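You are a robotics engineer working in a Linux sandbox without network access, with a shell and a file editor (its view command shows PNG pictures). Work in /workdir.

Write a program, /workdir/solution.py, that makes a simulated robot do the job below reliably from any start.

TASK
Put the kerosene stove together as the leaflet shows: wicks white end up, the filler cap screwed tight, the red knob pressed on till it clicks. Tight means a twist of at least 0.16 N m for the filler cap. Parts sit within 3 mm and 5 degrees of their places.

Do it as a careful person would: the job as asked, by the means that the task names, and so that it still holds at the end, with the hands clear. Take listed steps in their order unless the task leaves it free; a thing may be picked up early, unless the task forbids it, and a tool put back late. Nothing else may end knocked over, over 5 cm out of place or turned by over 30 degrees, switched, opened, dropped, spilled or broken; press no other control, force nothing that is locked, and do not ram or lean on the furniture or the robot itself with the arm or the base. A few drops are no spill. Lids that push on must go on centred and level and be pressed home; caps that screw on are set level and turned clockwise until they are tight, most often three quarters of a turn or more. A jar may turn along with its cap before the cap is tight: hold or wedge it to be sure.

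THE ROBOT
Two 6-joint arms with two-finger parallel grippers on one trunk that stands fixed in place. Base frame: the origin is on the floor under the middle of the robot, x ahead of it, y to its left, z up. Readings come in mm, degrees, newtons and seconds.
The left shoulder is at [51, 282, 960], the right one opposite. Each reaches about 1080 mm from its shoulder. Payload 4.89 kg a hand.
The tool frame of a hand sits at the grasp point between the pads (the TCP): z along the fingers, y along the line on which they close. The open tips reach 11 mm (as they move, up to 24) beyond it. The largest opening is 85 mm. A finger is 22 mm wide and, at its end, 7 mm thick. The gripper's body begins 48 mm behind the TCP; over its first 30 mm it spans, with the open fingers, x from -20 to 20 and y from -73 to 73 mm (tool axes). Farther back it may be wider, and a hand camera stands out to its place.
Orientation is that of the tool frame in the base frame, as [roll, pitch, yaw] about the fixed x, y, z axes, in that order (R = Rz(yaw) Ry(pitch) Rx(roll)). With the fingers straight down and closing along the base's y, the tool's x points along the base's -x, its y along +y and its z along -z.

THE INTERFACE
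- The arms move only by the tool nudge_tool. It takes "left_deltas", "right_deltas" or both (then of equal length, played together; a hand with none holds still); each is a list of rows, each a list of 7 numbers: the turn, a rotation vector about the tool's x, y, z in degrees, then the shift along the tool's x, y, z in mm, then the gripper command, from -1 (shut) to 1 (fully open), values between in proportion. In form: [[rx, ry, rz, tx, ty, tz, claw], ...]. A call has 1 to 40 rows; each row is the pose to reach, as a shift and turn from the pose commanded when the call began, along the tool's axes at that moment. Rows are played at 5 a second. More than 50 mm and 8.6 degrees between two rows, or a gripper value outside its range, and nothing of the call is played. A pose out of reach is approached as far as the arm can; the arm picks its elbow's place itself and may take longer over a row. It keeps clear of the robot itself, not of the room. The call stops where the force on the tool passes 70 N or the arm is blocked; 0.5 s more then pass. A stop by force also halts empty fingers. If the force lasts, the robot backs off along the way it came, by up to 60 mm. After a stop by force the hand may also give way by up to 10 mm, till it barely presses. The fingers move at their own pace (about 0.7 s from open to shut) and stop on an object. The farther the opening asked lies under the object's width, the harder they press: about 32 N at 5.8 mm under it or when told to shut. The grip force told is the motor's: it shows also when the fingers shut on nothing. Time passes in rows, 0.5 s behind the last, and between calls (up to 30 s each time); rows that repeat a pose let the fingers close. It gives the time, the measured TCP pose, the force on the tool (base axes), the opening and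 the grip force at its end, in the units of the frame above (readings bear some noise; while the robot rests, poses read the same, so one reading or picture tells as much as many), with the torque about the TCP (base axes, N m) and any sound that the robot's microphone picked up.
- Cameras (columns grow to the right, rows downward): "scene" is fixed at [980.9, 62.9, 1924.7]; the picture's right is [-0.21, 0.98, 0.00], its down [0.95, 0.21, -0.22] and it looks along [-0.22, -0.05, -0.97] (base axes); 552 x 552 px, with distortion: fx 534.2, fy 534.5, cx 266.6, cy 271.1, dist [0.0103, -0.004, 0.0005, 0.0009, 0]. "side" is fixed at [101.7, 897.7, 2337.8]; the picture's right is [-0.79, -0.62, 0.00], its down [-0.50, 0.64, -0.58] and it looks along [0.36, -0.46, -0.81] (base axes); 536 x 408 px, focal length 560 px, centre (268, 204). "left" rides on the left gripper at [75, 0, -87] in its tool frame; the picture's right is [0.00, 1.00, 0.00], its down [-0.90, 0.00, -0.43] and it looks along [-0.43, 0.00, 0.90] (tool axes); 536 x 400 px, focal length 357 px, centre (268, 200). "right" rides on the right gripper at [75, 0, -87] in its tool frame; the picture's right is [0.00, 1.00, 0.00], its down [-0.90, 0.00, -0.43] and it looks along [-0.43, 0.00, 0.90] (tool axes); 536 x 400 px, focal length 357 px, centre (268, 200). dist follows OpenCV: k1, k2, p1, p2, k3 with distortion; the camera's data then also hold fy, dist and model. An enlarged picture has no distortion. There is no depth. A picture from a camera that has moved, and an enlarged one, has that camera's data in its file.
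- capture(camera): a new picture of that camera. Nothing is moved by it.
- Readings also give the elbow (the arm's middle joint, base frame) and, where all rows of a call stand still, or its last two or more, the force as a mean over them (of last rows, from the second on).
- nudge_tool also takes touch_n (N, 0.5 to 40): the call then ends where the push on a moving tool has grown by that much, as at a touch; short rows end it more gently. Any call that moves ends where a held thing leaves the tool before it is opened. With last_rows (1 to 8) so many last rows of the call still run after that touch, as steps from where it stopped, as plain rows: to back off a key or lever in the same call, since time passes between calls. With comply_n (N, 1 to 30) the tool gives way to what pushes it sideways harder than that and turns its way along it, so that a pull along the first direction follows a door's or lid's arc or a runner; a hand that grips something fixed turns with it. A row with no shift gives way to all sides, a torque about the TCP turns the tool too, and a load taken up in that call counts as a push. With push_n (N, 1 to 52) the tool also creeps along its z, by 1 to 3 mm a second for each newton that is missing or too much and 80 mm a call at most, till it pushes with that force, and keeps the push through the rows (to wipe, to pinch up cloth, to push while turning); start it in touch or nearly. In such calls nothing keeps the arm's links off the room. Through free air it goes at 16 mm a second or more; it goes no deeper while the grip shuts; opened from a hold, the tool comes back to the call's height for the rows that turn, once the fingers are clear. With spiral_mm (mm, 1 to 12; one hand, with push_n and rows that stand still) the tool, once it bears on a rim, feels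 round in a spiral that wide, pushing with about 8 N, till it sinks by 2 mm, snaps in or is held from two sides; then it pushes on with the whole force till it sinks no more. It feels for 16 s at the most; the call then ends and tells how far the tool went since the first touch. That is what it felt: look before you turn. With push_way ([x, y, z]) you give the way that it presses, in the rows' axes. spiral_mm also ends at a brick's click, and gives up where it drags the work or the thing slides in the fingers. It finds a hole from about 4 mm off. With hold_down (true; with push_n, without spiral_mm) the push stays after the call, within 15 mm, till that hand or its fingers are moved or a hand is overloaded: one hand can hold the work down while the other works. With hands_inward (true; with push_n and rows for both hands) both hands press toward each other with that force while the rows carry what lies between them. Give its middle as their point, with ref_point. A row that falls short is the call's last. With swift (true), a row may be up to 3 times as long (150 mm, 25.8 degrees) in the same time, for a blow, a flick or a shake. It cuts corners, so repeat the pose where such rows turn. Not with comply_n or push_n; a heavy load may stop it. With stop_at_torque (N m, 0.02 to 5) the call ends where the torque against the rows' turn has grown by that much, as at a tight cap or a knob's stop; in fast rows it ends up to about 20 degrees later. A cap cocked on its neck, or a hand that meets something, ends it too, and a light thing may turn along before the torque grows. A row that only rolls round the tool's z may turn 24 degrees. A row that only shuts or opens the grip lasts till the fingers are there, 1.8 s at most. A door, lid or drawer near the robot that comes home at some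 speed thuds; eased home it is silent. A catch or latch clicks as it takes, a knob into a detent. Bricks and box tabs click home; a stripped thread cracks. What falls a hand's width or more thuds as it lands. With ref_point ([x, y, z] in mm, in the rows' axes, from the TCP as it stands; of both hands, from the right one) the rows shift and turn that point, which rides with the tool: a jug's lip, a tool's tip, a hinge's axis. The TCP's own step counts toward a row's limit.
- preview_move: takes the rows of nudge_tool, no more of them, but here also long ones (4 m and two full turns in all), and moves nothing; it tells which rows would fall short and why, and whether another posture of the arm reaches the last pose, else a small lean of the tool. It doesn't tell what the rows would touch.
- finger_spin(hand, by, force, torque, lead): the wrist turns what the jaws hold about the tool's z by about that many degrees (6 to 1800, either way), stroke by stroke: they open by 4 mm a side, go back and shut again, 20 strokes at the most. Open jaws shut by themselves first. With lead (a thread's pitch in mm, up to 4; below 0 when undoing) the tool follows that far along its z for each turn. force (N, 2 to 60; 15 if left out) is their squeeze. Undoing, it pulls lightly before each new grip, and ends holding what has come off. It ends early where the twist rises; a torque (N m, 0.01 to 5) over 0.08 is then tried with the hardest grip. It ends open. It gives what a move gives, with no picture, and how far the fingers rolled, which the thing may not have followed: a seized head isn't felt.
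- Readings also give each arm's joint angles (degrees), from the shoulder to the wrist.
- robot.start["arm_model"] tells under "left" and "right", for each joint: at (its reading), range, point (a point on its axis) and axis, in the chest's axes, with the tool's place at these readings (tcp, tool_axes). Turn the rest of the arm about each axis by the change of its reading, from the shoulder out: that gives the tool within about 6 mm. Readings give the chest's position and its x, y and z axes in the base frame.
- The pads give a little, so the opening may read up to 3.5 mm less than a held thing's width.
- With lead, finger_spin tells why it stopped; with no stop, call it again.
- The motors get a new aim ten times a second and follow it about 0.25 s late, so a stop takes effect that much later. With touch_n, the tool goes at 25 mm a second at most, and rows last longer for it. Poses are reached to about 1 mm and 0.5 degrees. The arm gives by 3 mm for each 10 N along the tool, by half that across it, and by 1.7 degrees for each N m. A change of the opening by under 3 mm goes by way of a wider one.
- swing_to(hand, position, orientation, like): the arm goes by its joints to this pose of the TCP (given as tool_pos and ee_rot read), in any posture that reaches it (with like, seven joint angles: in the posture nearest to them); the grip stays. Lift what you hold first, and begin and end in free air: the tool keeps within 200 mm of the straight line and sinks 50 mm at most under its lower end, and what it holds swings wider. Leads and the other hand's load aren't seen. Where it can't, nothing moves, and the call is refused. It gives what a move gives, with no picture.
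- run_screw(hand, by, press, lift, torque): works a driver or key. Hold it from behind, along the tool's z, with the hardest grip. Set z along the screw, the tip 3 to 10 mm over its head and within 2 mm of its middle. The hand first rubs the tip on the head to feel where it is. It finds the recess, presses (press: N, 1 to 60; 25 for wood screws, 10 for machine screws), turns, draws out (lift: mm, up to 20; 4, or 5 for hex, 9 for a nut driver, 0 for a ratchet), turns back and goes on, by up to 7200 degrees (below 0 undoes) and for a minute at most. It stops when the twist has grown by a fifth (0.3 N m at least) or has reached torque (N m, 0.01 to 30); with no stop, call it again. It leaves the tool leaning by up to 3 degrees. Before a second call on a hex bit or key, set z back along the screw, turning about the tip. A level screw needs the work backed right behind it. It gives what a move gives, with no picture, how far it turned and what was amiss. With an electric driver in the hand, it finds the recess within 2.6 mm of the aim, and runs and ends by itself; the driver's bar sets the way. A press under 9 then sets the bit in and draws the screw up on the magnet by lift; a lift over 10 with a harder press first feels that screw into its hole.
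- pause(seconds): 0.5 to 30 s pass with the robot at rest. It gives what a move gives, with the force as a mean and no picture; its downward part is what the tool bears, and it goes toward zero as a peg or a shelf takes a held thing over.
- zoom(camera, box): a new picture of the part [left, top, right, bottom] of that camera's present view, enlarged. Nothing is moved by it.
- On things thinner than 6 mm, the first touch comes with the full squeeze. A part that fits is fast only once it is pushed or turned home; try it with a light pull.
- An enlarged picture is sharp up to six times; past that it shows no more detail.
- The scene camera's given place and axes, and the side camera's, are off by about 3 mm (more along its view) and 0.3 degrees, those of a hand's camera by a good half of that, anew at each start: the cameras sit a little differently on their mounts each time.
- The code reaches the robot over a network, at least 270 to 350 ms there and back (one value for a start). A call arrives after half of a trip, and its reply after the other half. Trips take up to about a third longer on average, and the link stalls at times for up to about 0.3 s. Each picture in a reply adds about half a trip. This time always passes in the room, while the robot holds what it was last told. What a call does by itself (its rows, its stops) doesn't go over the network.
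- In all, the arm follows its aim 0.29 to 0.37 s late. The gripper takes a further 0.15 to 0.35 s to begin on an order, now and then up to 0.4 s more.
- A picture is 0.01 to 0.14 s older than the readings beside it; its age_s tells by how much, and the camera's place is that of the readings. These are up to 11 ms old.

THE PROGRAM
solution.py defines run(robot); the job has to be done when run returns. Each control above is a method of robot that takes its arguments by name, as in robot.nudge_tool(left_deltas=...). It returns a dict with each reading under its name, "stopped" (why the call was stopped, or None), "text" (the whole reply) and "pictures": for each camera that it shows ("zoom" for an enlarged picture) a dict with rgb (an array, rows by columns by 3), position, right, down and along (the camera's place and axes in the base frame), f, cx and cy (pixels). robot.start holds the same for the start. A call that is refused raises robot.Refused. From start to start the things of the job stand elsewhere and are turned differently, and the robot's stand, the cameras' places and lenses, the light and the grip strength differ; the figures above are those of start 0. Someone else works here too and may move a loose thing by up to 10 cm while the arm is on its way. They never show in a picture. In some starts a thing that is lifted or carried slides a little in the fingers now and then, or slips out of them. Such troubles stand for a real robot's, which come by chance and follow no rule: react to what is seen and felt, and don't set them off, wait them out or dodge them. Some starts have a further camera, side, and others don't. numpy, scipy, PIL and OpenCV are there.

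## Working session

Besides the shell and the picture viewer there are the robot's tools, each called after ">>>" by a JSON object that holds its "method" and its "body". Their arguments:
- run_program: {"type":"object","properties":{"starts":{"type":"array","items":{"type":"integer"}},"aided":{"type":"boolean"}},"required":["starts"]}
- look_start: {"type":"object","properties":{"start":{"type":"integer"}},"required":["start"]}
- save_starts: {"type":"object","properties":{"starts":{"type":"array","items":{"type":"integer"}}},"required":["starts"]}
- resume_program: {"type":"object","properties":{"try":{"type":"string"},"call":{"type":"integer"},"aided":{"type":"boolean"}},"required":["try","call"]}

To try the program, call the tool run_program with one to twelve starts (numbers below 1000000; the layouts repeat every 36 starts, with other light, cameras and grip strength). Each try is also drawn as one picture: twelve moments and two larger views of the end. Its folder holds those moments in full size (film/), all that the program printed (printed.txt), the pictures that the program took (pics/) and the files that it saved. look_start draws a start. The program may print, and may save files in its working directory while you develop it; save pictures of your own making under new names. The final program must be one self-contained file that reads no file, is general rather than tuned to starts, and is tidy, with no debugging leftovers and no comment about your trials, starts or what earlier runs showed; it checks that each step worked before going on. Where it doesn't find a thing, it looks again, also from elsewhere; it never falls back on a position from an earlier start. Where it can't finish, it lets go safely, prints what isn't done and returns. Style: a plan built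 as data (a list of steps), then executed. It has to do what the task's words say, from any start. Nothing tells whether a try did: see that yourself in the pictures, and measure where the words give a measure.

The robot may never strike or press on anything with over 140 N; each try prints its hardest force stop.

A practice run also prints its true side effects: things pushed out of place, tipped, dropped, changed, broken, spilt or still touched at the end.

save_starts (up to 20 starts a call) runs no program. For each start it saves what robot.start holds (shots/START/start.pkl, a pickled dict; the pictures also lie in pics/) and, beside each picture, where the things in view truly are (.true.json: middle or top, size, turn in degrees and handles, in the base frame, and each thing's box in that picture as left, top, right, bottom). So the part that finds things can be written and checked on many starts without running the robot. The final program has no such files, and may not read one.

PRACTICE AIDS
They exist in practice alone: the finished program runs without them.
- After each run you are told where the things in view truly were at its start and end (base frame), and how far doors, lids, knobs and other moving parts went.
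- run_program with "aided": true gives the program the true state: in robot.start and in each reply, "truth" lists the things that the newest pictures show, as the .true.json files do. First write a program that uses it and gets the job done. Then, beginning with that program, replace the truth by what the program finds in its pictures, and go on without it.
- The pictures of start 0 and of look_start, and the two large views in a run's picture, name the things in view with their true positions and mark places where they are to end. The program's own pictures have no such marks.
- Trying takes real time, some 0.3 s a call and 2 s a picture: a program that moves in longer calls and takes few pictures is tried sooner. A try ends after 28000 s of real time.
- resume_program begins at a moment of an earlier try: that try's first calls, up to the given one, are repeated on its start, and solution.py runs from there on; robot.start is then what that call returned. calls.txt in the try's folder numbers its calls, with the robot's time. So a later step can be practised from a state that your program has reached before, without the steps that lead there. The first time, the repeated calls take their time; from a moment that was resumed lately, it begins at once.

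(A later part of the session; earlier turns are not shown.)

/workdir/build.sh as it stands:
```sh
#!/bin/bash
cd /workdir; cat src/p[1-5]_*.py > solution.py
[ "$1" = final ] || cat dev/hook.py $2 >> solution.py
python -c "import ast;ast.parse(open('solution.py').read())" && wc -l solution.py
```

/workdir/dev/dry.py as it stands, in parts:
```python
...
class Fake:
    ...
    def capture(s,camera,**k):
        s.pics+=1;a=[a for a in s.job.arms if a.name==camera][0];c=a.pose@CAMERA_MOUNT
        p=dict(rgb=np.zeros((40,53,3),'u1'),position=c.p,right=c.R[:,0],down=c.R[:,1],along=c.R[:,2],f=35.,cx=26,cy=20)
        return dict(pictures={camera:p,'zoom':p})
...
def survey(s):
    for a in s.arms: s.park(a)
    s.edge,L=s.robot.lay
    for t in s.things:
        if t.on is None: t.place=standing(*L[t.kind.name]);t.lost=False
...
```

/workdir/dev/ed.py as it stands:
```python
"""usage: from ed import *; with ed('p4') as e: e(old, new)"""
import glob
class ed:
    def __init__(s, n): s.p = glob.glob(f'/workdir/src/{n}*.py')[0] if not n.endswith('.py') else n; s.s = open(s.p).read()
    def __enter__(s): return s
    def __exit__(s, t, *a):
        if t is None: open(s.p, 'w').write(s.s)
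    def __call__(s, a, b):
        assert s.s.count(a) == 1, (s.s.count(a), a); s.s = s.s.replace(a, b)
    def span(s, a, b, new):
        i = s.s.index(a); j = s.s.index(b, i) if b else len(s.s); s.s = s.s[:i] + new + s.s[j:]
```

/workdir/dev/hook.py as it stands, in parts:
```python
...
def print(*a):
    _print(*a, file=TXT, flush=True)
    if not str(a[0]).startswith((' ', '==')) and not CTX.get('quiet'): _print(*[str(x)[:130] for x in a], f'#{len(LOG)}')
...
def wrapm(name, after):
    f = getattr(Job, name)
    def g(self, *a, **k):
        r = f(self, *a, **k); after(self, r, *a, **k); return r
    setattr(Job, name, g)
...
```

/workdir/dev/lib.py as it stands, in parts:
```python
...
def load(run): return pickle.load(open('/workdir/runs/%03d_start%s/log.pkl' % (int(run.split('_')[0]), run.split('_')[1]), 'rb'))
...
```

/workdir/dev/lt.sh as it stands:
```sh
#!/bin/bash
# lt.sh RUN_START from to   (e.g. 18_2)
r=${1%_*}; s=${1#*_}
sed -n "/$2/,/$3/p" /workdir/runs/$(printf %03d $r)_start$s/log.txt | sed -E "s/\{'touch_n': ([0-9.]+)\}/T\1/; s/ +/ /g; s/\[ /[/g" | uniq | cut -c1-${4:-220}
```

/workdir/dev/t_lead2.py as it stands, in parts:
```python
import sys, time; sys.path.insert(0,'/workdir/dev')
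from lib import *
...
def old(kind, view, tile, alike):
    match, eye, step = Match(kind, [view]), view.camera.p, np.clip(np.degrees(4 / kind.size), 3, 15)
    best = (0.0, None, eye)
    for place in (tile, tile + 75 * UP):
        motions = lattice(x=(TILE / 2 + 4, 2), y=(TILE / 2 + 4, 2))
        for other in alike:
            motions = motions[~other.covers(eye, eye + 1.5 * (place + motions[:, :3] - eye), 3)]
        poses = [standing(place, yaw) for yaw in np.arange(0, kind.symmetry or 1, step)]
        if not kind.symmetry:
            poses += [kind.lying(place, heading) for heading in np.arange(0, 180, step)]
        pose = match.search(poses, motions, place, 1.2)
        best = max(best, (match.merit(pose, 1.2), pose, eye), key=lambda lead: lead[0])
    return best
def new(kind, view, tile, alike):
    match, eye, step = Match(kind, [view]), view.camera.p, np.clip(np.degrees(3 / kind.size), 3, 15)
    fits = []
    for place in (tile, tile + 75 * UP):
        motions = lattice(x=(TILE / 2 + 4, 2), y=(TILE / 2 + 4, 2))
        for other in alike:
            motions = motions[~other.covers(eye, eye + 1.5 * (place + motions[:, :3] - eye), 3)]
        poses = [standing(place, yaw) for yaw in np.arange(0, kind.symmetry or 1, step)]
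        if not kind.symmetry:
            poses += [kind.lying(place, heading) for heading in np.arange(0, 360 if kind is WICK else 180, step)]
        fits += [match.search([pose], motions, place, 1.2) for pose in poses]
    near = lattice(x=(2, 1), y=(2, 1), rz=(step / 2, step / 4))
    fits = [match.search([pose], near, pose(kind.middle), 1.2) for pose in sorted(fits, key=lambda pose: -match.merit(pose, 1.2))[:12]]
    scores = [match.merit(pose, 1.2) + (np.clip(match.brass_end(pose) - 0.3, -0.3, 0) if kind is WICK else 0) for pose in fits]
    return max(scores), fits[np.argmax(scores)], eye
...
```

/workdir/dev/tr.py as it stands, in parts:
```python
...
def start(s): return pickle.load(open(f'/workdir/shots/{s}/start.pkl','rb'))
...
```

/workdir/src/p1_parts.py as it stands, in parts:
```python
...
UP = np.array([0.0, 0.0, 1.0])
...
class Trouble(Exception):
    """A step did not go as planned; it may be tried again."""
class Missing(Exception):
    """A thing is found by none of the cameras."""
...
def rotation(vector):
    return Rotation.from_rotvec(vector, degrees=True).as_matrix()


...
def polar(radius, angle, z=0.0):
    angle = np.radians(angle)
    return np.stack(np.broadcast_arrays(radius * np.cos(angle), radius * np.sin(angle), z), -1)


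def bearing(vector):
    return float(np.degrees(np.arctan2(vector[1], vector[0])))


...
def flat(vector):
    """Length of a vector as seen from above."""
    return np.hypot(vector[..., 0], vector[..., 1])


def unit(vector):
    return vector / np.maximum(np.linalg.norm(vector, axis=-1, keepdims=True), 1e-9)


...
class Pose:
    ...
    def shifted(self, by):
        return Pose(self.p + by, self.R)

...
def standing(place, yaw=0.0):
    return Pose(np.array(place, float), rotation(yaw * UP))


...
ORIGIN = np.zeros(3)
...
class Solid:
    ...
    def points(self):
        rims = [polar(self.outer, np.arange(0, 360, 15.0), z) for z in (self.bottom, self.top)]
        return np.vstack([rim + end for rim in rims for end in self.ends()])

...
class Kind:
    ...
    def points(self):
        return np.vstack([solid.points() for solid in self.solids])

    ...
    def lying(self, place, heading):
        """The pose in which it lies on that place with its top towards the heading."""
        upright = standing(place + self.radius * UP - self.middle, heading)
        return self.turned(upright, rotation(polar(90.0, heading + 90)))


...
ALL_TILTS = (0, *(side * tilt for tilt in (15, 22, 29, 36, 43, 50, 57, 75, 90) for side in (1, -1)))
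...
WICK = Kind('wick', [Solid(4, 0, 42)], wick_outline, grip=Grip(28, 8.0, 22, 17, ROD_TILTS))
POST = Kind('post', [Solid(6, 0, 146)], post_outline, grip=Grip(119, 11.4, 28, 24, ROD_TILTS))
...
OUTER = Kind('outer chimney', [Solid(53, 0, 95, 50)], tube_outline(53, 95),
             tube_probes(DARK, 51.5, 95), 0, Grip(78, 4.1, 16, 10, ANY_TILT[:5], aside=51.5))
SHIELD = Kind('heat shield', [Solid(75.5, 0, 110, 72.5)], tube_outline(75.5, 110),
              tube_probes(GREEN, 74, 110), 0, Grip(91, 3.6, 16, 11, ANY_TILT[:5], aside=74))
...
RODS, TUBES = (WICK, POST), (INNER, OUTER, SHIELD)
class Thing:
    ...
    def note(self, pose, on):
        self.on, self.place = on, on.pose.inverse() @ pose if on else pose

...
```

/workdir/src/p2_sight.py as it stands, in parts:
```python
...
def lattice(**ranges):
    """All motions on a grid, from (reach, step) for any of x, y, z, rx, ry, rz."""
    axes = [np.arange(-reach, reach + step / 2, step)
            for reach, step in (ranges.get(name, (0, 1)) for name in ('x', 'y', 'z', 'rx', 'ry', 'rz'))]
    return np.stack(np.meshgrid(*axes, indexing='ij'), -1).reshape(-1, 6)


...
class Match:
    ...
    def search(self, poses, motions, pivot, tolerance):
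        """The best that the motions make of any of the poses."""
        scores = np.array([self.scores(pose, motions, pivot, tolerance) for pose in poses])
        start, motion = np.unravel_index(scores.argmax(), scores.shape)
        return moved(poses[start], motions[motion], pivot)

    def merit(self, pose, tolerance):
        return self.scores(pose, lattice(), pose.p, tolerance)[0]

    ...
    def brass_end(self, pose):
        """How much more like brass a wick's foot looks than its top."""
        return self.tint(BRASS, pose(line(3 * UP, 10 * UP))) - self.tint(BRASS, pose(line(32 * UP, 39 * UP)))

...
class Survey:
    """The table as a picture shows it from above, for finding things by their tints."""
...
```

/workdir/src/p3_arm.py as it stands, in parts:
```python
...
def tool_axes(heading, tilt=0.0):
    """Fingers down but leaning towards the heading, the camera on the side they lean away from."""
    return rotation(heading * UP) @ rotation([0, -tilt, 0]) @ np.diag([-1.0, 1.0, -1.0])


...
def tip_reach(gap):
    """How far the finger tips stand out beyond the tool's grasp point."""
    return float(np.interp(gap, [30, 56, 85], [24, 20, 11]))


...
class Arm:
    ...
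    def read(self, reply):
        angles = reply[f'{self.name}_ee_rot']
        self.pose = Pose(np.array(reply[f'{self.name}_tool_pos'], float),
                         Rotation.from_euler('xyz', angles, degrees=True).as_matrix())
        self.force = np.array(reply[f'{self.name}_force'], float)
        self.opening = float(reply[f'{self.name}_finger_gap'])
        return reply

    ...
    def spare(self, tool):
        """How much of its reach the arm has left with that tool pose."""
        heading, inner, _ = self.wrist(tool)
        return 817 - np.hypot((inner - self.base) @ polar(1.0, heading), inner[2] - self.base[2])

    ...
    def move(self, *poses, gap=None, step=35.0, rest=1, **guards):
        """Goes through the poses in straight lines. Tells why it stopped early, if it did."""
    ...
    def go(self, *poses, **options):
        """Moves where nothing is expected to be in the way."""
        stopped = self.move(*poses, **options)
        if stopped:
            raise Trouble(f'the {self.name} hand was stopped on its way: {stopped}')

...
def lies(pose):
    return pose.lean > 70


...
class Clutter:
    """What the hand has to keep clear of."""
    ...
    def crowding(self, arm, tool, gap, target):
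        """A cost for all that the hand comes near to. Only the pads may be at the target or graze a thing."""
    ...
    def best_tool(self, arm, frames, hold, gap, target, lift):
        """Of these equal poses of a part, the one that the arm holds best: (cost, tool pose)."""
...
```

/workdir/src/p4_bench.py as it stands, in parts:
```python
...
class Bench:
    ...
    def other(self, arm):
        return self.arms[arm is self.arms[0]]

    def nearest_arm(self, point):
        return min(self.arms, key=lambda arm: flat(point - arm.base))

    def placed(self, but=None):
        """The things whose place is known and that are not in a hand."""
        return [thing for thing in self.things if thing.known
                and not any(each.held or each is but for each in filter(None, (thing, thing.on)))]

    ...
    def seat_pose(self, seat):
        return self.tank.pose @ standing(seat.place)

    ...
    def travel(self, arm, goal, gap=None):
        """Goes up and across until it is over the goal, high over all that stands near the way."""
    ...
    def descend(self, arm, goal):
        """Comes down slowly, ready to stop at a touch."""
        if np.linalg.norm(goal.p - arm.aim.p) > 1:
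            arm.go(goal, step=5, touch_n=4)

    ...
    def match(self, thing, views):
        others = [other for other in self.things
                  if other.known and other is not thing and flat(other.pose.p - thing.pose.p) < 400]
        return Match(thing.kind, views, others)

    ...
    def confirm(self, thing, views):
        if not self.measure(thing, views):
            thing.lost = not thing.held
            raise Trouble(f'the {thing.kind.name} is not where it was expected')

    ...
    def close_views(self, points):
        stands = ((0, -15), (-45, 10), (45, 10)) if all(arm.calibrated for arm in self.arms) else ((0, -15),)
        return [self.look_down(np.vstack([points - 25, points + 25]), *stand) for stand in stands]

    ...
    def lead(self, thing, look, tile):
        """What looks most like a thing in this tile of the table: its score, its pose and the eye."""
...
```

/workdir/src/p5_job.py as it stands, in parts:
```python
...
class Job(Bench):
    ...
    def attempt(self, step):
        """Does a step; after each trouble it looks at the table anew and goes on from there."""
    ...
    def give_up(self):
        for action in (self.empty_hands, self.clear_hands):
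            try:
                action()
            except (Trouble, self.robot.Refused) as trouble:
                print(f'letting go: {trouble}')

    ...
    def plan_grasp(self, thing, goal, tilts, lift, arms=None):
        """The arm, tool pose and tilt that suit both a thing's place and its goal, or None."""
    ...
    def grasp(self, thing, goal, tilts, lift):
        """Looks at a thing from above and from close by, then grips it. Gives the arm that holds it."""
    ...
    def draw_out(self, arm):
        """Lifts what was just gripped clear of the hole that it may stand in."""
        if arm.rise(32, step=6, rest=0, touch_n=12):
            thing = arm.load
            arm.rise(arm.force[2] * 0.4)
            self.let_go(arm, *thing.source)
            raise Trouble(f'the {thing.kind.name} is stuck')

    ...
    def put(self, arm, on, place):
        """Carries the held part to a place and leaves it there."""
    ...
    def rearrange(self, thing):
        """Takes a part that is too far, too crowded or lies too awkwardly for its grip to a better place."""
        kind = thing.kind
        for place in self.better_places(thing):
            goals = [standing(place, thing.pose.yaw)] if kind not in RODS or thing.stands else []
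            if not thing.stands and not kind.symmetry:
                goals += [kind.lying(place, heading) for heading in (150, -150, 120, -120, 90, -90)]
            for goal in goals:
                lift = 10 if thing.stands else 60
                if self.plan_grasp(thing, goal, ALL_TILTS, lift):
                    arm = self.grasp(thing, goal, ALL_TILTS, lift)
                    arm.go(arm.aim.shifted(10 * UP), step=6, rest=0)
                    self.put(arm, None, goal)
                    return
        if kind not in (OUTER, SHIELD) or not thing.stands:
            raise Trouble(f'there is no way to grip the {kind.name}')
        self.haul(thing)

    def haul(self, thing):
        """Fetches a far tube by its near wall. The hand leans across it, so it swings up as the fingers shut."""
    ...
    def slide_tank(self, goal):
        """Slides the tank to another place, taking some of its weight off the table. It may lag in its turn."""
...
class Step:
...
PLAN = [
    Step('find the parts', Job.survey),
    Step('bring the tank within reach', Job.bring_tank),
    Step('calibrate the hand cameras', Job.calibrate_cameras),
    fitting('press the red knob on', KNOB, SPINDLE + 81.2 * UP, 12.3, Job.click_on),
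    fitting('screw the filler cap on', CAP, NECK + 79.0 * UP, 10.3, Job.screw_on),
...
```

```bash
cd /workdir; python - <<'E'
import sys; sys.path.insert(0,'/workdir/dev')
from ed import *
with ed('p4') as e:
    e("""np.clip(np.degrees(4 / kind.size), 3, 15)
        alike = [other for other in self.placed() if abs(other.kind.radius - kind.radius) < 2.5]
        best = (0.0, None, eye)
""","""np.clip(np.degrees(3 / kind.size), 3, 15)
        alike, fits = [other for other in self.placed() if abs(other.kind.radius - kind.radius) < 2.5], []
""")
    e("""np.arange(0, 180, step)]
            pose = match.search(poses, motions, place, 1.2)
            best = max(best, (match.merit(pose, 1.2), pose, eye), key=lambda lead: lead[0])
        return best
""","""np.arange(0, 360, step)]
            fits += [match.search([pose], motions, place, 1.2) for pose in poses]
        fits.sort(key=lambda pose: -match.merit(pose, 1.2))
        near = lattice(x=(2, 1), y=(2, 1), rz=(step / 2, step / 4))
        fits = [match.search([pose], near, pose(kind.middle), 1.2) for pose in fits[:12]]
        scores = [match.merit(pose, 1.2) + (kind is WICK) * np.clip(match.brass_end(pose), 0, 0.3) for pose in fits]
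        return max(scores), fits[np.argmax(scores)], eye
""")
with ed('p5') as e:
    e("""        if kind not in (OUTER, SHIELD) or not thing.stands:
            raise Trouble(f'there is no way to grip the {kind.name}')
        self.haul(thing)
""","""        if kind in (OUTER, SHIELD) and thing.stands:
            self.haul(thing)
        elif kind in RODS and lies(thing.pose):
            self.drag(thing)
        else:
            raise Trouble(f'there is no way to grip the {kind.name}')

    def drag(self, thing):
        \"\"\"Draws a rod that lies too near something for a grip along its length, under the shut finger tips.\"\"\"
        kind, arm, clutter, options = thing.kind, self.nearest_arm(thing.middle), Clutter(self.placed()), []
        for way in (polar(side, bearing(thing.pose.R[:, 2])) for side in (1, -1)):
            spot = thing.middle + kind.height / 4 * way + kind.radius * UP
            frames = [standing(spot, heading) for heading in range(0, 360, 10)]
            for tilt, offset in ((0, 0), (0, 6), (0, -6), (14, -6), (-14, 6)):
                hold = Pose(ORIGIN, tool_axes(0, tilt)) @ Pose(-np.array([offset, 0, tip_reach(0)]))
                cost, tool = clutter.best_tool(arm, frames, hold, 0, thing, 40)
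                for length in (40, 70, 100) if tool else ():
                    end = thing.middle + length * way
                    room = min(other.room(end) for other in self.placed(but=thing) if other.on is None)
                    more = clutter.crowding(arm, tool.shifted(length * way), 0, thing)
                    if end[0] > self.edge + kind.size and arm.spare(tool.shifted(length * way)) > 3:
                        options.append((max(cost, more), room, tool, length * way))
        options = [option for option in options if option[0] < 130]
        if not options:
            raise Trouble(f'there is no way to get at the {kind.name}')
        _, _, tool, way = min(options, key=lambda option: option[0] - 2 * min(option[1], 60))
        hover = tool @ Pose(-30 * UP)
        self.travel(arm, hover @ Pose(-60 * UP), gap=1)
        self.descend(arm, hover)
        arm.move(tool @ Pose(4 * UP), step=2, touch_n=2)
        arm.move(arm.aim.shifted(way), step=5, push_n=3)
        thing.place = thing.place.shifted(way)
        arm.go(arm.aim @ Pose(-40 * UP), step=10)
        self.confirm(thing, self.close_views(thing.points()))
""")
E
grep -n "CAL" runs/038_start217/log.txt; grep -n "slipped" -B8 -A3 runs/038_start217/log.txt | cut -c1-200; sed -n 150,175p runs/038_start217/calls.txt | cut -c1-120; cat dev/haul.py
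```

```text
68:  CAL right [ 0.3  0.2 -1. ] [0.6 1.2 2.8] [-0.19, -0.08, 0.28] [900.1 -50.1 740.0 lean 0.0 yaw 180.0] scene [3.7 3.1 0. ]
154:  CAL left [ 0.9 -1.   0.3] [ 1.  -0.4  1.7] [-0.14, 0.08, 0.12] [894.3 -18.2 740.0 lean 0.0 yaw -160.5] scene [3.7 3.1 0. ]
273-   see wick block [62] 1.00/40 [801.6 -304.9 740.0 lean 0.0 yaw 88.1]
274-   see wick [62] 0.81/42 [783.2 -286.3 745.0 lean 0.6 yaw 88.1]
275-   150r t440 n9 [ 783.6 -286.4  797. ] F[-0.2  0.  -0.3] g21.6/0 {'touch_n': 4} 
276-   151r t442 n2 [ 783.7 -286.4  797.9] F[0.3 0.5 1.1] g7.8/32  
277-  GRASP wick right head -2 tilt 1 gap 7.8 hold [ 0.9  0.  52. ]
278-   152r t444 n6 [ 783.7 -285.5  829. ] F[-0.3 -0.6  0. ] g7.8/32 {'touch_n': 12} 
279-   153r t446 n4 [ 784.4 -286.4  931.5] F[ 0.3 -0.5 -0.2] g7.8/31  
280-   154r t449 n10 [ 806.4 -110.8  935.2] F[-0.9 -1.5  0.4] g0.0/25  heard: thud | stopped in row 9 (right hand): the held thing left the tool; the commanded pose is now the measured one
281:put wick 2 in: the wick slipped out of the fingers
282-   155l t452 n12 [ 400.9  329.5 1040.1] F[0.1 0.2 1.5] g85.1/0  
283-   156r t454 n3 [ 806.8 -111.2 1020.3] F[0.4 0.1 0.4] g0.0/26  
284-   157r t458 n17 [ 398.1 -330.1 1038.2] F[0.7 0.5 0.4] g0.0/26  
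150 440.1 s nudge_tool
151 441.9 s nudge_tool
152 444.2 s nudge_tool
153 446.1 s nudge_tool
154 448.6 s nudge_tool
155 452.1 s nudge_tool
156 453.7 s nudge_tool
157 458.1 s nudge_tool
158 458.5 s capture
159 459.1 s zoom
160 461.3 s zoom
161 462.0 s zoom
162 463.0 s zoom
163 463.7 s zoom
164 464.5 s zoom
165 465.2 s zoom
166 465.9 s zoom
167 470.4 s nudge_tool
168 470.7 s zoom
169 473.7 s nudge_tool
170 474.0 s zoom
171 478.2 s nudge_tool
172 478.6 s zoom
173 482.4 s nudge_tool
174 482.7 s zoom
175 484.2 s zoom

CTX['dump'] = True
def hauling(job, kind):
    t = next(t for t in job.things if t.kind is kind)
    job.haul(t)
    job.confirm(t, [job.look_down(t.points())]); print('now', _f(t.pose))
PLAN[3:] = [Step('haul outer', hauling, (OUTER,)), Step('haul shield', hauling, (SHIELD,)), PLAN[-1]]
Job.TRIES = 3
```

```bash
cd /workdir; python - <<'E'
import sys; sys.path.insert(0,'/workdir/dev')
from ed import *
with ed('p5') as e:
    e("""        self.travel(arm, hover @ Pose(-60 * UP), gap=1)
""","""        self.travel(arm, hover, gap=1)
""")
E
cat > dev/mkres.py <<'E'
# mkres.py RUN view_id first_step_title [n_steps] -> dev/resume.py (state of that moment for resume_program)
import sys, re; sys.path.insert(0,'/workdir/dev')
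from lib import *
run, vid, title = sys.argv[1], int(sys.argv[2]), sys.argv[3]
L = load(run); txt = open('/workdir/runs/%03d_start%s/log.txt' % (int(run.split('_')[0]), run.split('_')[1])).read()
cal = {}
for line_ in re.findall(r'CAL (.*)', txt):
    g = re.findall(r'\[([^\]]*)\]', line_); num = lambda s: [float(x) for x in s.replace(',', ' ').split()]
    cal[line_.split()[0]] = (num(g[0]), num(g[1]), num(g[2])); scene = num(g[4])
things = [(n, p.tolist(), R.tolist()) for n, p, R in L[vid]['things']]
open('/workdir/dev/resume.py', 'w').write(f'''
CAL, SCENE, THINGS, TITLE, COUNT = {cal}, {scene}, {things}, {title!r}, {int(sys.argv[4]) if len(sys.argv) > 4 else 99}
def _run(robot):
    robot.start = {{**robot.start, 'pictures': {{'scene': robot.capture(camera='scene')['pictures']['scene']}}}}
    job = Job(robot); CTX['job'] = job; job.scene_error = np.array(SCENE)
    for arm in job.arms:
        b, p, r = CAL[arm.name]; arm.bias, arm.mount_error, arm.calibrated = np.array(b), Pose(np.array(p), rotation(r)), True
    seats = [s.arguments[0] for s in PLAN if s.arguments]; todo = list(job.things)
    for name, p, R in THINGS:
        t = next(t for t in todo if t.kind.name == name); todo.remove(t); pose = Pose(np.array(p), np.array(R)); block = t.on
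        seat = t is not job.tank and next((s for s in seats if s.kind is t.kind and np.linalg.norm(job.seat_pose(s).p - pose.p) < 6), None)
        stored = block and any(np.linalg.norm(block.pose(q) - pose.p) < 4 for q in Job.STORES[block.kind][1])
        t.note(pose, job.tank if seat else block if stored else None); t.lost = False; t.seat = seat or None
    for t in todo:
        t.on, t.place, t.lost = None, Pose(min((a.pose.p for a in job.arms), key=lambda p: -p[0])), True
    job.edge = Survey(job.whole_scene).edge
    first = next(k for k, s in enumerate(PLAN) if s.title == TITLE)
    for step in [PLAN[0], *PLAN[first:first + COUNT], PLAN[-1]]:
        if not job.attempt(step):
            job.give_up(); print('Not done', step.title); return
    print('done')
''')
E
python dev/mkres.py 38_217 63 "put wick 2 in" 7; ./build.sh dev dev/resume.py
```

```text
2062 solution.py
```

>>> {"method": "resume_program", "body": {"try": "038_start217", "call": 154}}

```text
start 217: the program ran to its end; ended at 1004 s after 246 calls; force stops 0; side effects: none; picture: runs/039_start217/film.png
truly, at the start (base frame, mm): stove tank middle [900.0, -50.0, 794.0], turned -90.0 degrees; wick middle [783.0, -286.0, 766.0], turned -92.0 degrees; wick middle [782.0, -322.0, 766.0], turned -92.0 degrees; wick middle [780.0, -358.0, 766.0], turned -92.0 degrees; wick middle [821.0, -287.0, 766.0], turned -92.0 degrees; wick middle [820.0, -323.0, 766.0], turned -92.0 degrees; wick middle [818.0, -359.0, 766.0], turned -92.0 degrees; inner chimney middle [962.0, -462.0, 777.0], turned 164.0 degrees; outer chimney middle [1075.0, -463.0, 787.0], turned -171.0 degrees; heat shield middle [958.0, -278.0, 795.0], turned 3.0 degrees; flame spreader middle [751.0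, -566.0, 753.0], turned 49.0 degrees; stove post middle [726.0, 308.0, 818.0], turned -93.0 degrees; stove post middle [724.0, 262.0, 818.0], turned -93.0 degrees; stove post middle [722.0, 216.0, 818.0], turned -93.0 degrees; stove post middle [719.0, 170.0, 818.0], turned -93.0 degrees; pan support middle [925.0, 289.0, 751.0], turned -60.0 degrees
truly, at the end (base frame, mm): stove tank middle [894.0, -18.0, 794.0], turned -71.0 degrees; wick middle [896.0, 21.0, 846.0], turned -122.0 degrees; wick middle [854.0, -15.0, 846.0], turned 41.0 degrees; wick middle [891.0, -58.0, 846.0], turned -51.0 degrees; wick middle [919.0, -48.0, 846.0], turned -72.0 degrees; wick middle [933.0, -21.0, 846.0], turned -52.0 degrees; wick middle [923.0, 7.0, 846.0], turned -82.0 degrees; wick middle [845.0, -194.0, 744.0], turned 5.0 degrees; wick middle [868.0, 11.0, 846.0], turned -71.0 degrees; inner chimney middle [962.0, -462.0, 777.0], turned 164.0 degrees; outer chimney middle [1075.0, -463.0, 787.0], turned -171.0 degrees; heat shield middle [958.0, -278.0, 795.0], turned 3.0 degrees; flame spreader middle [751.0, -566.0, 753.0], turned 49.0 degrees; stove post middle [726.0, 308.0, 818.0], turned -93.0 degrees; stove post middle [724.0, 262.0, 818.0], turned -93.0 degrees; stove post middle [722.0, 216.0, 818.0], turned -93.0 degrees
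found wick on None [ 795 -197  743] lean 88 to -89  #23
put wick 6 in: the wick slipped out of the fingers #53
found wick on None [788 -28 836] lean 1 to 149  #80
done #107
END 571s real #107
```

```bash
cd /workdir; dev/lt.sh 38_217 "== bring" "== put wick 1" 150 | grep -n "==\|GRASP\|CAL\|see tank" | cut -c1-130 | head -70; head -20 runs/039_start217/log.txt | cut -c1-150
```

```text
1:== bring the tank within reach (34s real, call 13)
3: see tank [12] 0.90/534 [898.0 -51.5 740.0 lean 0.0 yaw -179.7]
4: see tank [12] 0.47/536 [900.4 -50.1 736.0 lean 0.0 yaw -179.7]
5: see tank [12] 0.53/532 [896.3 -52.1 744.0 lean 0.0 yaw -179.8]
6: see tank [12] 0.34/540 [903.4 -49.1 732.0 lean 0.0 yaw -179.3]
7: see tank [12] 0.36/528 [892.6 -54.1 748.0 lean 0.0 yaw -179.9]
8: see tank [12] 0.96/534 [897.4 -52.1 741.2 lean 0.2 yaw -179.7]
10: see tank [13] 0.86/478 [897.5 -49.4 740.0 lean 0.0 yaw -179.7]
11: see tank [13] 0.32/489 [900.5 -50.5 736.0 lean 0.0 yaw -180.0]
12: see tank [13] 0.35/472 [896.0 -48.4 744.0 lean 0.0 yaw -179.8]
13: see tank [13] 0.27/498 [904.1 -53.8 732.0 lean 0.0 yaw 179.9]
14: see tank [13] 0.29/465 [891.1 -45.5 748.0 lean 0.0 yaw -179.6]
15: see tank [13] 0.93/476 [896.7 -49.4 741.1 lean 0.3 yaw -179.7]
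17: see tank [14] 0.93/450 [897.3 -51.8 740.0 lean 0.0 yaw -179.7]
18: see tank [14] 0.41/462 [902.4 -49.3 736.0 lean 0.0 yaw -179.5]
19: see tank [14] 0.37/446 [892.6 -54.4 744.0 lean 0.0 yaw -179.9]
20: see tank [14] 0.23/470 [907.9 -45.7 732.0 lean 0.0 yaw -179.7]
21: see tank [14] 0.23/437 [885.2 -56.3 748.0 lean 0.0 yaw 179.4]
22: see tank [14] 0.94/450 [897.2 -52.2 740.2 lean 0.3 yaw -179.8]
24: see tank [15] 0.85/471 [899.7 -52.8 740.0 lean 0.0 yaw -179.7]
25: see tank [15] 0.36/477 [900.4 -49.3 736.0 lean 0.0 yaw 180.0]
26: see tank [15] 0.42/465 [898.8 -55.5 744.0 lean 0.0 yaw -179.5]
27: see tank [15] 0.24/486 [901.3 -45.4 732.0 lean 0.0 yaw -179.5]
28: see tank [15] 0.27/456 [897.2 -59.7 748.0 lean 0.0 yaw -179.4]
29: see tank [15] 0.92/471 [899.7 -53.4 741.0 lean 0.1 yaw -179.8]
31: see tank [16] 0.90/493 [897.7 -54.6 740.0 lean 0.0 yaw -179.8]
32: see tank [16] 0.77/495 [900.1 -50.4 736.0 lean 0.0 yaw -179.8]
33: see tank [16] 0.56/492 [894.9 -59.8 744.0 lean 0.0 yaw -179.6]
34: see tank [16] 0.43/496 [902.3 -45.8 732.0 lean 0.0 yaw 180.0]
35: see tank [16] 0.35/493 [891.9 -63.7 748.0 lean 0.0 yaw -179.7]
36: see tank [16] 0.96/493 [898.5 -53.7 738.9 lean 0.2 yaw -179.8]
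37: see tank [12] 0.92/534 [900.1 -50.1 740.0 lean 0.0 yaw 180.0]
38: see tank [13] 0.92/477 [900.1 -50.1 740.0 lean 0.0 yaw 180.0]
39: see tank [14] 0.94/450 [900.1 -50.1 740.0 lean 0.0 yaw 180.0]
40: see tank [15] 0.92/470 [900.1 -50.1 740.0 lean 0.0 yaw 180.0]
41: see tank [16] 0.96/493 [900.1 -50.1 740.0 lean 0.0 yaw 180.0]
42: CAL right [0.3 0.2 -1. ] [0.6 1.2 2.8] [-0.19, -0.08, 0.28] [900.1 -50.1 740.0 lean 0.0 yaw 180.0] scene [3.7 3.1 0. ]
44: see tank [17] 0.05/300 [899.9 -46.3 740.0 lean 0.0 yaw -177.8]
45: see tank [17] 0.14/304 [906.5 -39.4 740.0 lean 0.0 yaw 179.9]
59: see tank [28] 0.95/564 [979.0 -40.2 740.0 lean 0.0 yaw 178.9]
60: see tank [28] 0.92/564 [979.0 -40.2 740.0 lean 0.0 yaw -91.1]
61: see tank [28] 0.92/564 [979.0 -40.2 740.0 lean 0.0 yaw -1.1]
62: see tank [28] 0.93/564 [979.0 -40.2 740.0 lean 0.0 yaw 88.9]
63: see tank [28] 0.95/564 [979.0 -40.2 740.0 lean 0.0 yaw 178.9]
65: see tank [29] 0.87/352 [978.4 -40.1 740.0 lean 0.0 yaw 179.2]
68: GRASP tank right head 19 tilt 29 gap 49.0 hold [56.4 0. 108.8]
74: see tank [30] 0.89/352 [870.2 -62.5 740.0 lean 0.0 yaw -169.8]
76: see tank [31] 0.84/308 [870.3 -62.8 740.0 lean 0.0 yaw -169.8]
79: GRASP tank right head 10 tilt 8 gap 48.8 hold [20.3 0. 119.2]
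85: see tank [32] 0.88/312 [894.5 -18.2 740.0 lean 0.0 yaw -160.5]
86:== calibrate the hand cameras (237s real, call 58)
89: see tank [33] 0.86/542 [893.2 -19.1 740.0 lean 0.0 yaw -160.5]
90: see tank [33] 0.45/546 [895.9 -20.4 736.0 lean 0.0 yaw -160.5]
91: see tank [33] 0.52/540 [891.6 -18.1 744.0 lean 0.0 yaw -160.4]
92: see tank [33] 0.31/550 [898.6 -21.9 732.0 lean 0.0 yaw -160.5]
93: see tank [33] 0.34/534 [887.2 -16.3 748.0 lean 0.0 yaw -160.1]
94: see tank [33] 0.94/540 [891.9 -18.8 741.4 lean 0.4 yaw -160.5]
96: see tank [34] 0.70/493 [892.8 -17.8 740.0 lean 0.0 yaw -160.4]
97: see tank [34] 0.23/498 [893.2 -21.3 736.0 lean 0.0 yaw -160.7]
98: see tank [34] 0.38/486 [892.7 -15.2 744.0 lean 0.0 yaw -160.4]
99: see tank [34] 0.20/501 [894.3 -27.1 732.0 lean 0.0 yaw -160.8]
100: see tank [34] 0.27/477 [891.6 -9.1 748.0 lean 0.0 yaw -159.7]
101: see tank [34] 0.88/492 [892.3 -16.9 741.3 lean 0.2 yaw -160.5]
103: see tank [35] 0.74/459 [893.2 -18.8 740.0 lean 0.0 yaw -160.5]
104: see tank [35] 0.32/465 [898.3 -21.6 736.0 lean 0.0 yaw -160.3]
105: see tank [35] 0.32/453 [889.4 -17.1 744.0 lean 0.0 yaw -160.3]
106: see tank [35] 0.20/466 [902.0 -19.5 732.0 lean 0.0 yaw -162.5]
107: see tank [35] 0.20/434 [882.8 -11.7 748.0 lean 0.0 yaw -161.2]
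108: see tank [35] 0.92/458 [892.1 -18.4 741.0 lean 0.3 yaw -160.5]
110: see tank [36] 0.73/500 [894.4 -19.6 740.0 lean 0.0 yaw -160.5]
== find the parts (178s real, call 1)
   2l t445 n12 [ 401.8  328.5 1039.4] F[-0.9 -0.7 -0.3] g85.4/0  
   3r t447 n4 [ 804.3 -125.4 1018.7] F[-0.2  0.4  1.1] g0.2/23  
   4r t452 n17 [ 400.2 -329.7 1040. ] F[ 0.8 -0.2  0. ] g0.2/23  
   see tank [2] 0.10/538 [815.1 -6.1 740.0 lean 0.0 yaw -164.3]
   see tank [2] 0.10/544 [815.5 -10.7 740.0 lean 0.0 yaw -163.5]
   see tank [2] 0.11/546 [816.0 -11.3 740.0 lean 0.0 yaw -163.2]
   see tank [2] 0.14/554 [816.0 -11.3 740.0 lean 0.0 yaw -73.2]
   see tank [2] 0.12/562 [816.0 -11.3 740.0 lean 0.0 yaw 16.8]
   see tank [2] 0.13/553 [816.0 -11.3 740.0 lean 0.0 yaw 106.8]
   see tank [2] 0.12/554 [816.3 -11.3 740.0 lean 0.0 yaw 107.0]
   see heat shield [3] 0.98/132 [957.2 -277.8 740.0 lean 0.0 yaw 0.0]
   see pan support [4] 0.94/222 [927.0 289.8 740.0 lean 0.0 yaw 29.5]
   see wick block [5] 1.00/44 [799.9 -304.5 740.0 lean 0.0 yaw 87.9]
   see post block [6] 0.95/37 [724.1 240.8 740.0 lean 0.0 yaw 87.0]
   see flame spreader [7] 0.93/97 [748.0 -564.4 740.0 lean 0.0 yaw 0.0]
   see outer chimney [8] 0.87/132 [1073.0 -464.0 740.0 lean 0.0 yaw 0.0]
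   see inner chimney [9] 0.81/112 [959.9 -461.5 740.0 lean 0.0 yaw 0.0]
   survey tank [[895, -14], [865, -37]]
   see tank [10] 0.95/539 [894.1 -18.5 740.0 lean 0.0 yaw -161.7]
```

```bash
cd /workdir; cat > dev/near.py <<'E'

CTX['dump'] = True
def setup(job, kind):
    rng = CTX['rng']
    t = next(t for t in job.things if t.kind is kind and t.on)
    tank = job.tank.pose
    for a in rng.permutation(np.arange(0, 360, 10)):
        place = tank.p + polar(185, a); goal = kind.lying(place, a + rng.choice([90, -90]) + rng.uniform(-8, 8))
        end = tank.p + polar(56, a)
        others = [o for o in job.placed(but=job.tank) if o.on is None]
        if place[0] < job.edge + 70 or min(o.room(place) for o in others) < kind.size + 35 or min(o.room(end) for o in others) < 135: continue
        if job.plan_grasp(t, goal, ALL_TILTS, 60): break
    else:
        raise Missing('no setup')
    arm = job.grasp(t, goal, ALL_TILTS, 60); job.draw_out(arm); job.put(arm, None, goal)
    CTX['t'] = t
def push(job, kind):
    t = CTX['t']; tank = job.tank.pose
    job.confirm(t, job.close_views(t.points()))
    way = (t.middle - tank.p) * [1, 1, 0]
    job.slide_tank(standing(tank.p + unit(way) * (flat(way) - 125 - kind.radius - CTX['rng'].uniform(0, 5)), tank.yaw))
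    for o in job.things:
        if o.kind is kind and o is not t: o.seat = 'other'
    t.lost, t.source = True, None
    job.survey()
    print('setup', t.middle, 'R', flat(t.middle - job.tank.pose.p).round(1), 'at', round(bearing(t.middle - job.tank.pose.p)))
wrapm('drag', lambda j, r, t: print('dragged', t.middle, 'R', flat(t.middle - j.tank.pose.p).round(1)))
_run0 = _run
def _run(robot):
    CTX['rng'] = np.random.default_rng(int(abs(robot.start['left_tool_pos'][0]) * 10))
    kind = POST if CTX['rng'].random() < 0.4 else WICK
    step = next(s for s in PLAN if s.arguments and s.arguments[0].kind is kind)
    PLAN[3:] = [Step('setup', setup, (kind,)), Step('push', push, (kind,)), step, PLAN[-1]]
    _run0(robot)
Job.TRIES = 4
E
./build.sh dev dev/near.py
```

```text
2076 solution.py
```

>>> {"method": "run_program", "body": {"starts": [0,1,3,4,6,10]}}

```text
start 0: the program ran to its end; ended at 336 s after 138 calls; force stops 0; side effects: none; picture: runs/040_start0/film.png
truly, at the start (base frame, mm): stove tank middle [841.0, 45.0, 794.0], turned -93.0 degrees; wick middle [658.0, -181.0, 766.0], turned -93.0 degrees; wick middle [657.0, -217.0, 766.0], turned -93.0 degrees; wick middle [655.0, -253.0, 766.0], turned -93.0 degrees; wick middle [653.0, -288.0, 766.0], turned -93.0 degrees; wick middle [696.0, -182.0, 766.0], turned -93.0 degrees; wick middle [695.0, -218.0, 766.0], turned -93.0 degrees; wick middle [693.0, -254.0, 766.0], turned -93.0 degrees; wick middle [691.0, -290.0, 766.0], turned -93.0 degrees; inner chimney middle [788.0, -356.0, 777.0], turned 46.0 degrees; outer chimney middle [955.0, -352.0, 787.0], turned -153.0 degrees; heat shield middle [948.0, -183.0, 795.0], turned -88.0 degrees; flame spreader middle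 [784.0, -260.0, 753.0], turned -93.0 degrees; stove post middle [674.0, 434.0, 818.0], turned -93.0 degrees; stove post middle [672.0, 388.0, 818.0], turned -93.0 degrees; stove post middle [670.0, 342.0, 818.0], turned -93.0 degrees
truly, at the end (base frame, mm): stove tank middle [841.0, 45.0, 794.0], turned -93.0 degrees; wick middle [659.0, -181.0, 766.0], turned -92.0 degrees; wick middle [657.0, -217.0, 766.0], turned -92.0 degrees; wick middle [656.0, -253.0, 766.0], turned -92.0 degrees; wick middle [654.0, -288.0, 766.0], turned -92.0 degrees; wick middle [697.0, -182.0, 766.0], turned -92.0 degrees; wick middle [695.0, -218.0, 766.0], turned -92.0 degrees; wick middle [694.0, -251.0, 766.0], turned -88.0 degrees; wick middle [692.0, -289.0, 766.0], turned 17.0 degrees; inner chimney middle [788.0, -356.0, 777.0], turned 46.0 degrees; outer chimney middle [955.0, -352.0, 787.0], turned -153.0 degrees; heat shield middle [948.0, -183.0, 795.0], turned -88.0 degrees; flame spreader middle [784.0, -260.0, 753.0], turned -93.0 degrees; stove post middle [674.0, 434.0, 818.0], turned -93.0 degrees; stove post middle [672.0, 388.0, 818.0], turned -93.0 degrees; stove post middle [670.0, 342.0, 818.0], turned -93.0 degrees
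setup: the left hand does not reach high enough #24
put on wick block [-54.1 -18.8 5.0 lean 0.8 yaw 0.0] #25
setup: the left hand does not reach high enough #38
put on wick block [-54.0 -18.3 5.0 lean 1.3 yaw -0.0] #39
setup: the left hand does not reach high enough #52
put on wick block [-54.1 -17.9 5.0 lean 2.8 yaw -0.0] #53
setup: the left hand does not reach high enough #66
put on wick block [-54.2 -18.0 5.0 lean 0.5 yaw -0.0] #67
Not done: setup; push; put wick 1 in; take the hands away #67
END 348s real #67

start 1: the program ran to its end; ended at 143 s after 55 calls; force stops 0; side effects: none; picture: runs/040_start1/film.png
truly, at the start (base frame, mm): stove tank middle [900.0, -50.0, 794.0], turned -90.0 degrees; wick middle [784.0, -250.0, 766.0], turned -92.0 degrees; wick middle [783.0, -286.0, 766.0], turned -92.0 degrees; wick middle [782.0, -322.0, 766.0], turned -92.0 degrees; wick middle [780.0, -358.0, 766.0], turned -92.0 degrees; wick middle [822.0, -251.0, 766.0], turned -92.0 degrees; wick middle [821.0, -287.0, 766.0], turned -92.0 degrees; wick middle [820.0, -323.0, 766.0], turned -92.0 degrees; wick middle [818.0, -359.0, 766.0], turned -92.0 degrees; inner chimney middle [962.0, -462.0, 777.0], turned 164.0 degrees; outer chimney middle [1075.0, -463.0, 787.0], turned -171.0 degrees; heat shield middle [958.0, -278.0, 795.0], turned 3.0 degrees; flame spreader middle [751.0, -566.0, 753.0], turned 49.0 degrees; stove post middle [726.0, 308.0, 818.0], turned -93.0 degrees; stove post middle [724.0, 262.0, 818.0], turned -93.0 degrees; stove post middle [722.0, 216.0, 818.0], turned -93.0 degrees
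truly, at the end (base frame, mm): stove tank middle [879.0, -51.0, 794.0], turned -72.0 degrees; wick middle [784.0, -250.0, 766.0], turned -92.0 degrees; wick middle [783.0, -286.0, 766.0], turned -92.0 degrees; wick middle [782.0, -322.0, 766.0], turned -92.0 degrees; wick middle [780.0, -358.0, 766.0], turned -92.0 degrees; wick middle [822.0, -251.0, 766.0], turned -92.0 degrees; wick middle [821.0, -287.0, 766.0], turned -92.0 degrees; wick middle [820.0, -323.0, 766.0], turned -92.0 degrees; wick middle [818.0, -359.0, 766.0], turned -92.0 degrees; inner chimney middle [962.0, -462.0, 777.0], turned 164.0 degrees; outer chimney middle [1075.0, -463.0, 787.0], turned -171.0 degrees; heat shield middle [958.0, -278.0, 795.0], turned 3.0 degrees; flame spreader middle [751.0, -566.0, 753.0], turned 49.0 degrees; stove post middle [726.0, 308.0, 818.0], turned -93.0 degrees; stove post middle [724.0, 262.0, 818.0], turned -93.0 degrees; stove post middle [722.0, 216.0, 818.0], turned -93.0 degrees
setup: no setup #26
Not done: setup; push; put wick 1 in; take the hands away #26
END 155s real #26

start 3: the program ran to its end; ended at 826 s after 292 calls; force stops 0; side effects: none; picture: runs/040_start3/film.png
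truly, at the start (base frame, mm): stove tank middle [865.0, -25.0, 794.0], turned 113.0 degrees; wick middle [688.0, -288.0, 766.0], turned -92.0 degrees; wick middle [686.0, -324.0, 766.0], turned -92.0 degrees; wick middle [685.0, -360.0, 766.0], turned -92.0 degrees; wick middle [684.0, -396.0, 766.0], turned -92.0 degrees; wick middle [726.0, -289.0, 766.0], turned -92.0 degrees; wick middle [724.0, -325.0, 766.0], turned -92.0 degrees; wick middle [723.0, -361.0, 766.0], turned -92.0 degrees; wick middle [722.0, -397.0, 766.0], turned -92.0 degrees; inner chimney middle [816.0, -592.0, 777.0], turned 171.0 degrees; outer chimney middle [937.0, -519.0, 787.0], turned 56.0 degrees; heat shield middle [962.0, -333.0, 795.0], turned -18.0 degrees; flame spreader middle [807.0, -312.0, 753.0], turned -85.0 degrees; stove post middle [699.0, 358.0, 818.0], turned -98.0 degrees; stove post middle [692.0, 313.0, 818.0], turned -98.0 degrees; stove post middle [686.0, 267.0, 818.0], turned -98.0 degrees
truly, at the end (base frame, mm): stove tank middle [852.0, -44.0, 794.0], turned 113.0 degrees; wick middle [688.0, -288.0, 766.0], turned -92.0 degrees; wick middle [687.0, -324.0, 766.0], turned -92.0 degrees; wick middle [685.0, -360.0, 766.0], turned -92.0 degrees; wick middle [684.0, -396.0, 766.0], turned -92.0 degrees; wick middle [726.0, -289.0, 766.0], turned -92.0 degrees; wick middle [725.0, -325.0, 766.0], turned -92.0 degrees; wick middle [723.0, -361.0, 766.0], turned -92.0 degrees; wick middle [954.0, -127.0, 744.0], turned -48.0 degrees; inner chimney middle [816.0, -592.0, 777.0], turned 171.0 degrees; outer chimney middle [937.0, -519.0, 787.0], turned 56.0 degrees; heat shield middle [962.0, -333.0, 795.0], turned -18.0 degrees; flame spreader middle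 [807.0, -312.0, 753.0], turned -85.0 degrees; stove post middle [699.0, 358.0, 818.0], turned -98.0 degrees; stove post middle [692.0, 313.0, 818.0], turned -98.0 degrees; stove post middle [686.0, 267.0, 818.0], turned -98.0 degrees
put on None [968.0 -113.9 744.0 lean 90.0 yaw -72.1] #27
push: the wick is not found #168
Not done: push; put wick 1 in; take the hands away #168
END 911s real #168

start 4: the program ran to its end; ended at 1145 s after 278 calls; force stops 0; side effects: none; picture: runs/040_start4/film.png
truly, at the start (base frame, mm): stove tank middle [840.0, 18.0, 794.0], turned -62.0 degrees; wick middle [665.0, -204.0, 766.0], turned -84.0 degrees; wick middle [668.0, -240.0, 766.0], turned -84.0 degrees; wick middle [672.0, -276.0, 766.0], turned -84.0 degrees; wick middle [676.0, -312.0, 766.0], turned -84.0 degrees; wick middle [702.0, -200.0, 766.0], turned -84.0 degrees; wick middle [706.0, -236.0, 766.0], turned -84.0 degrees; wick middle [710.0, -272.0, 766.0], turned -84.0 degrees; wick middle [714.0, -308.0, 766.0], turned -84.0 degrees; inner chimney middle [739.0, -402.0, 777.0], turned -102.0 degrees; outer chimney middle [982.0, -447.0, 787.0], turned -111.0 degrees; heat shield middle [964.0, -269.0, 795.0], turned -78.0 degrees; flame spreader middle [803.0, -308.0, 753.0], turned -109.0 degrees; stove post middle [672.0, 372.0, 818.0], turned -95.0 degrees; stove post middle [668.0, 327.0, 818.0], turned -95.0 degrees; stove post middle [664.0, 281.0, 818.0], turned -95.0 degrees
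truly, at the end (base frame, mm): stove tank middle [878.0, 47.0, 794.0], turned -62.0 degrees; wick middle [665.0, -204.0, 766.0], turned -84.0 degrees; wick middle [668.0, -240.0, 766.0], turned -84.0 degrees; wick middle [672.0, -276.0, 766.0], turned -84.0 degrees; wick middle [676.0, -312.0, 766.0], turned -84.0 degrees; wick middle [702.0, -200.0, 766.0], turned -84.0 degrees; wick middle [706.0, -236.0, 766.0], turned -84.0 degrees; wick middle [710.0, -272.0, 766.0], turned -84.0 degrees; wick middle [714.0, -308.0, 766.0], turned -84.0 degrees; inner chimney middle [739.0, -402.0, 777.0], turned -102.0 degrees; outer chimney middle [982.0, -447.0, 787.0], turned -111.0 degrees; heat shield middle [964.0, -269.0, 795.0], turned -78.0 degrees; flame spreader middle [803.0, -308.0, 753.0], turned -109.0 degrees; stove post middle [672.0, 372.0, 818.0], turned -95.0 degrees; stove post middle [668.0, 327.0, 818.0], turned -95.0 degrees; stove post middle [664.0, 281.0, 818.0], turned -95.0 degrees
put on None [1028.6 80.7 746.0 lean 90.0 yaw -156.1] #24
push: the post is not found #165
Not done: push; put post 1 in; take the hands away #165
END 1366s real #165

start 6: the program ran to its end; ended at 1156 s after 291 calls; force stops 0; side effects: none; picture: runs/040_start6/film.png
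truly, at the start (base frame, mm): stove tank middle [908.0, 39.0, 794.0], turned -91.0 degrees; wick middle [702.0, -187.0, 766.0], turned -85.0 degrees; wick middle [705.0, -223.0, 766.0], turned -85.0 degrees; wick middle [708.0, -259.0, 766.0], turned -85.0 degrees; wick middle [711.0, -295.0, 766.0], turned -85.0 degrees; wick middle [740.0, -184.0, 766.0], turned -85.0 degrees; wick middle [743.0, -220.0, 766.0], turned -85.0 degrees; wick middle [746.0, -256.0, 766.0], turned -85.0 degrees; wick middle [749.0, -292.0, 766.0], turned -85.0 degrees; inner chimney middle [883.0, -417.0, 777.0], turned 173.0 degrees; outer chimney middle [1028.0, -386.0, 787.0], turned 176.0 degrees; heat shield middle [960.0, -182.0, 795.0], turned -90.0 degrees; flame spreader middle [834.0, -199.0, 753.0], turned -104.0 degrees; stove post middle [746.0, 468.0, 818.0], turned -103.0 degrees; stove post middle [736.0, 423.0, 818.0], turned -103.0 degrees; stove post middle [726.0, 378.0, 818.0], turned -103.0 degrees
truly, at the end (base frame, mm): stove tank middle [864.0, 25.0, 794.0], turned -90.0 degrees; wick middle [702.0, -187.0, 766.0], turned -85.0 degrees; wick middle [705.0, -223.0, 766.0], turned -85.0 degrees; wick middle [708.0, -259.0, 766.0], turned -85.0 degrees; wick middle [711.0, -295.0, 766.0], turned -85.0 degrees; wick middle [740.0, -184.0, 766.0], turned -85.0 degrees; wick middle [743.0, -220.0, 766.0], turned -85.0 degrees; wick middle [746.0, -256.0, 766.0], turned -85.0 degrees; wick middle [749.0, -292.0, 766.0], turned -85.0 degrees; inner chimney middle [883.0, -417.0, 777.0], turned 173.0 degrees; outer chimney middle [1028.0, -386.0, 787.0], turned 176.0 degrees; heat shield middle [960.0, -182.0, 795.0], turned -90.0 degrees; flame spreader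 middle [834.0, -199.0, 753.0], turned -104.0 degrees; stove post middle [746.0, 468.0, 818.0], turned -103.0 degrees; stove post middle [736.0, 423.0, 818.0], turned -103.0 degrees; stove post middle [726.0, 378.0, 818.0], turned -103.0 degrees
put on None [1015.2 3.9 746.0 lean 90.0 yaw -166.0] #26
push: the post is not found #167
Not done: push; put post 1 in; take the hands away #167
END 1362s real #167

start 10: the program ran to its end; ended at 551 s after 195 calls; force stops 0; side effects: none; picture: runs/040_start10/film.png
truly, at the start (base frame, mm): stove tank middle [835.0, -44.0, 794.0], turned -98.0 degrees; wick middle [653.0, -257.0, 766.0], turned -80.0 degrees; wick middle [659.0, -292.0, 766.0], turned -80.0 degrees; wick middle [666.0, -328.0, 766.0], turned -80.0 degrees; wick middle [672.0, -363.0, 766.0], turned -80.0 degrees; wick middle [690.0, -250.0, 766.0], turned -80.0 degrees; wick middle [696.0, -285.0, 766.0], turned -80.0 degrees; wick middle [703.0, -321.0, 766.0], turned -80.0 degrees; wick middle [709.0, -356.0, 766.0], turned -80.0 degrees; inner chimney middle [823.0, -404.0, 777.0], turned 109.0 degrees; outer chimney middle [953.0, -496.0, 787.0], turned -84.0 degrees; heat shield middle [956.0, -304.0, 795.0], turned -91.0 degrees; flame spreader middle [821.0, -245.0, 753.0], turned 164.0 degrees; stove post middle [692.0, 320.0, 818.0], turned -89.0 degrees; stove post middle [692.0, 274.0, 818.0], turned -89.0 degrees; stove post middle [693.0, 228.0, 818.0], turned -89.0 degrees
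truly, at the end (base frame, mm): stove tank middle [795.0, -78.0, 794.0], turned -99.0 degrees; wick middle [666.0, -328.0, 766.0], turned -80.0 degrees; wick middle [703.0, -321.0, 766.0], turned -80.0 degrees; wick middle [756.0, -87.0, 846.0], turned -90.0 degrees; inner chimney middle [823.0, -404.0, 777.0], turned 109.0 degrees; outer chimney middle [953.0, -496.0, 787.0], turned -84.0 degrees; heat shield middle [956.0, -304.0, 795.0], turned -91.0 degrees; flame spreader middle [821.0, -245.0, 753.0], turned 164.0 degrees; stove post middle [692.0, 320.0, 818.0], turned -89.0 degrees; stove post middle [692.0, 274.0, 818.0], turned -89.0 degrees; stove post middle [693.0, 228.0, 818.0], turned -89.0 degrees; stove post middle [693.0, 182.0, 818.0], turned -89.0 degrees; pan support middle [881.0, 259.0, 751.0], turned -167.0 degrees; filler cap middle [659.0, 6.0, 748.0], turned 72.0 degrees; wick knob middle [739.0, -463.0, 749.0], turned 50.0 degrees; wick block middle [681.0, -306.0, 748.0], turned -80.0 degrees
put on None [706.6 -178.9 744.0 lean 90.0 yaw 26.7] #25
found wick on None [ 694 -163  743] lean 88 to 131  #53
setup [ 694.8 -163.   743.7] R 131.3 at -139 #53
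put wick 1 in: the wick is not where it was expected #56
found wick on None [ 706 -173  743] lean 88 to 135  #79
dragged [ 678.  -142.3  743.3] R 133.2 #82
dragged [ 654.  -113.4  743.6] R 145.0 #85
The stove is put together. #95
END 798s real #95
```

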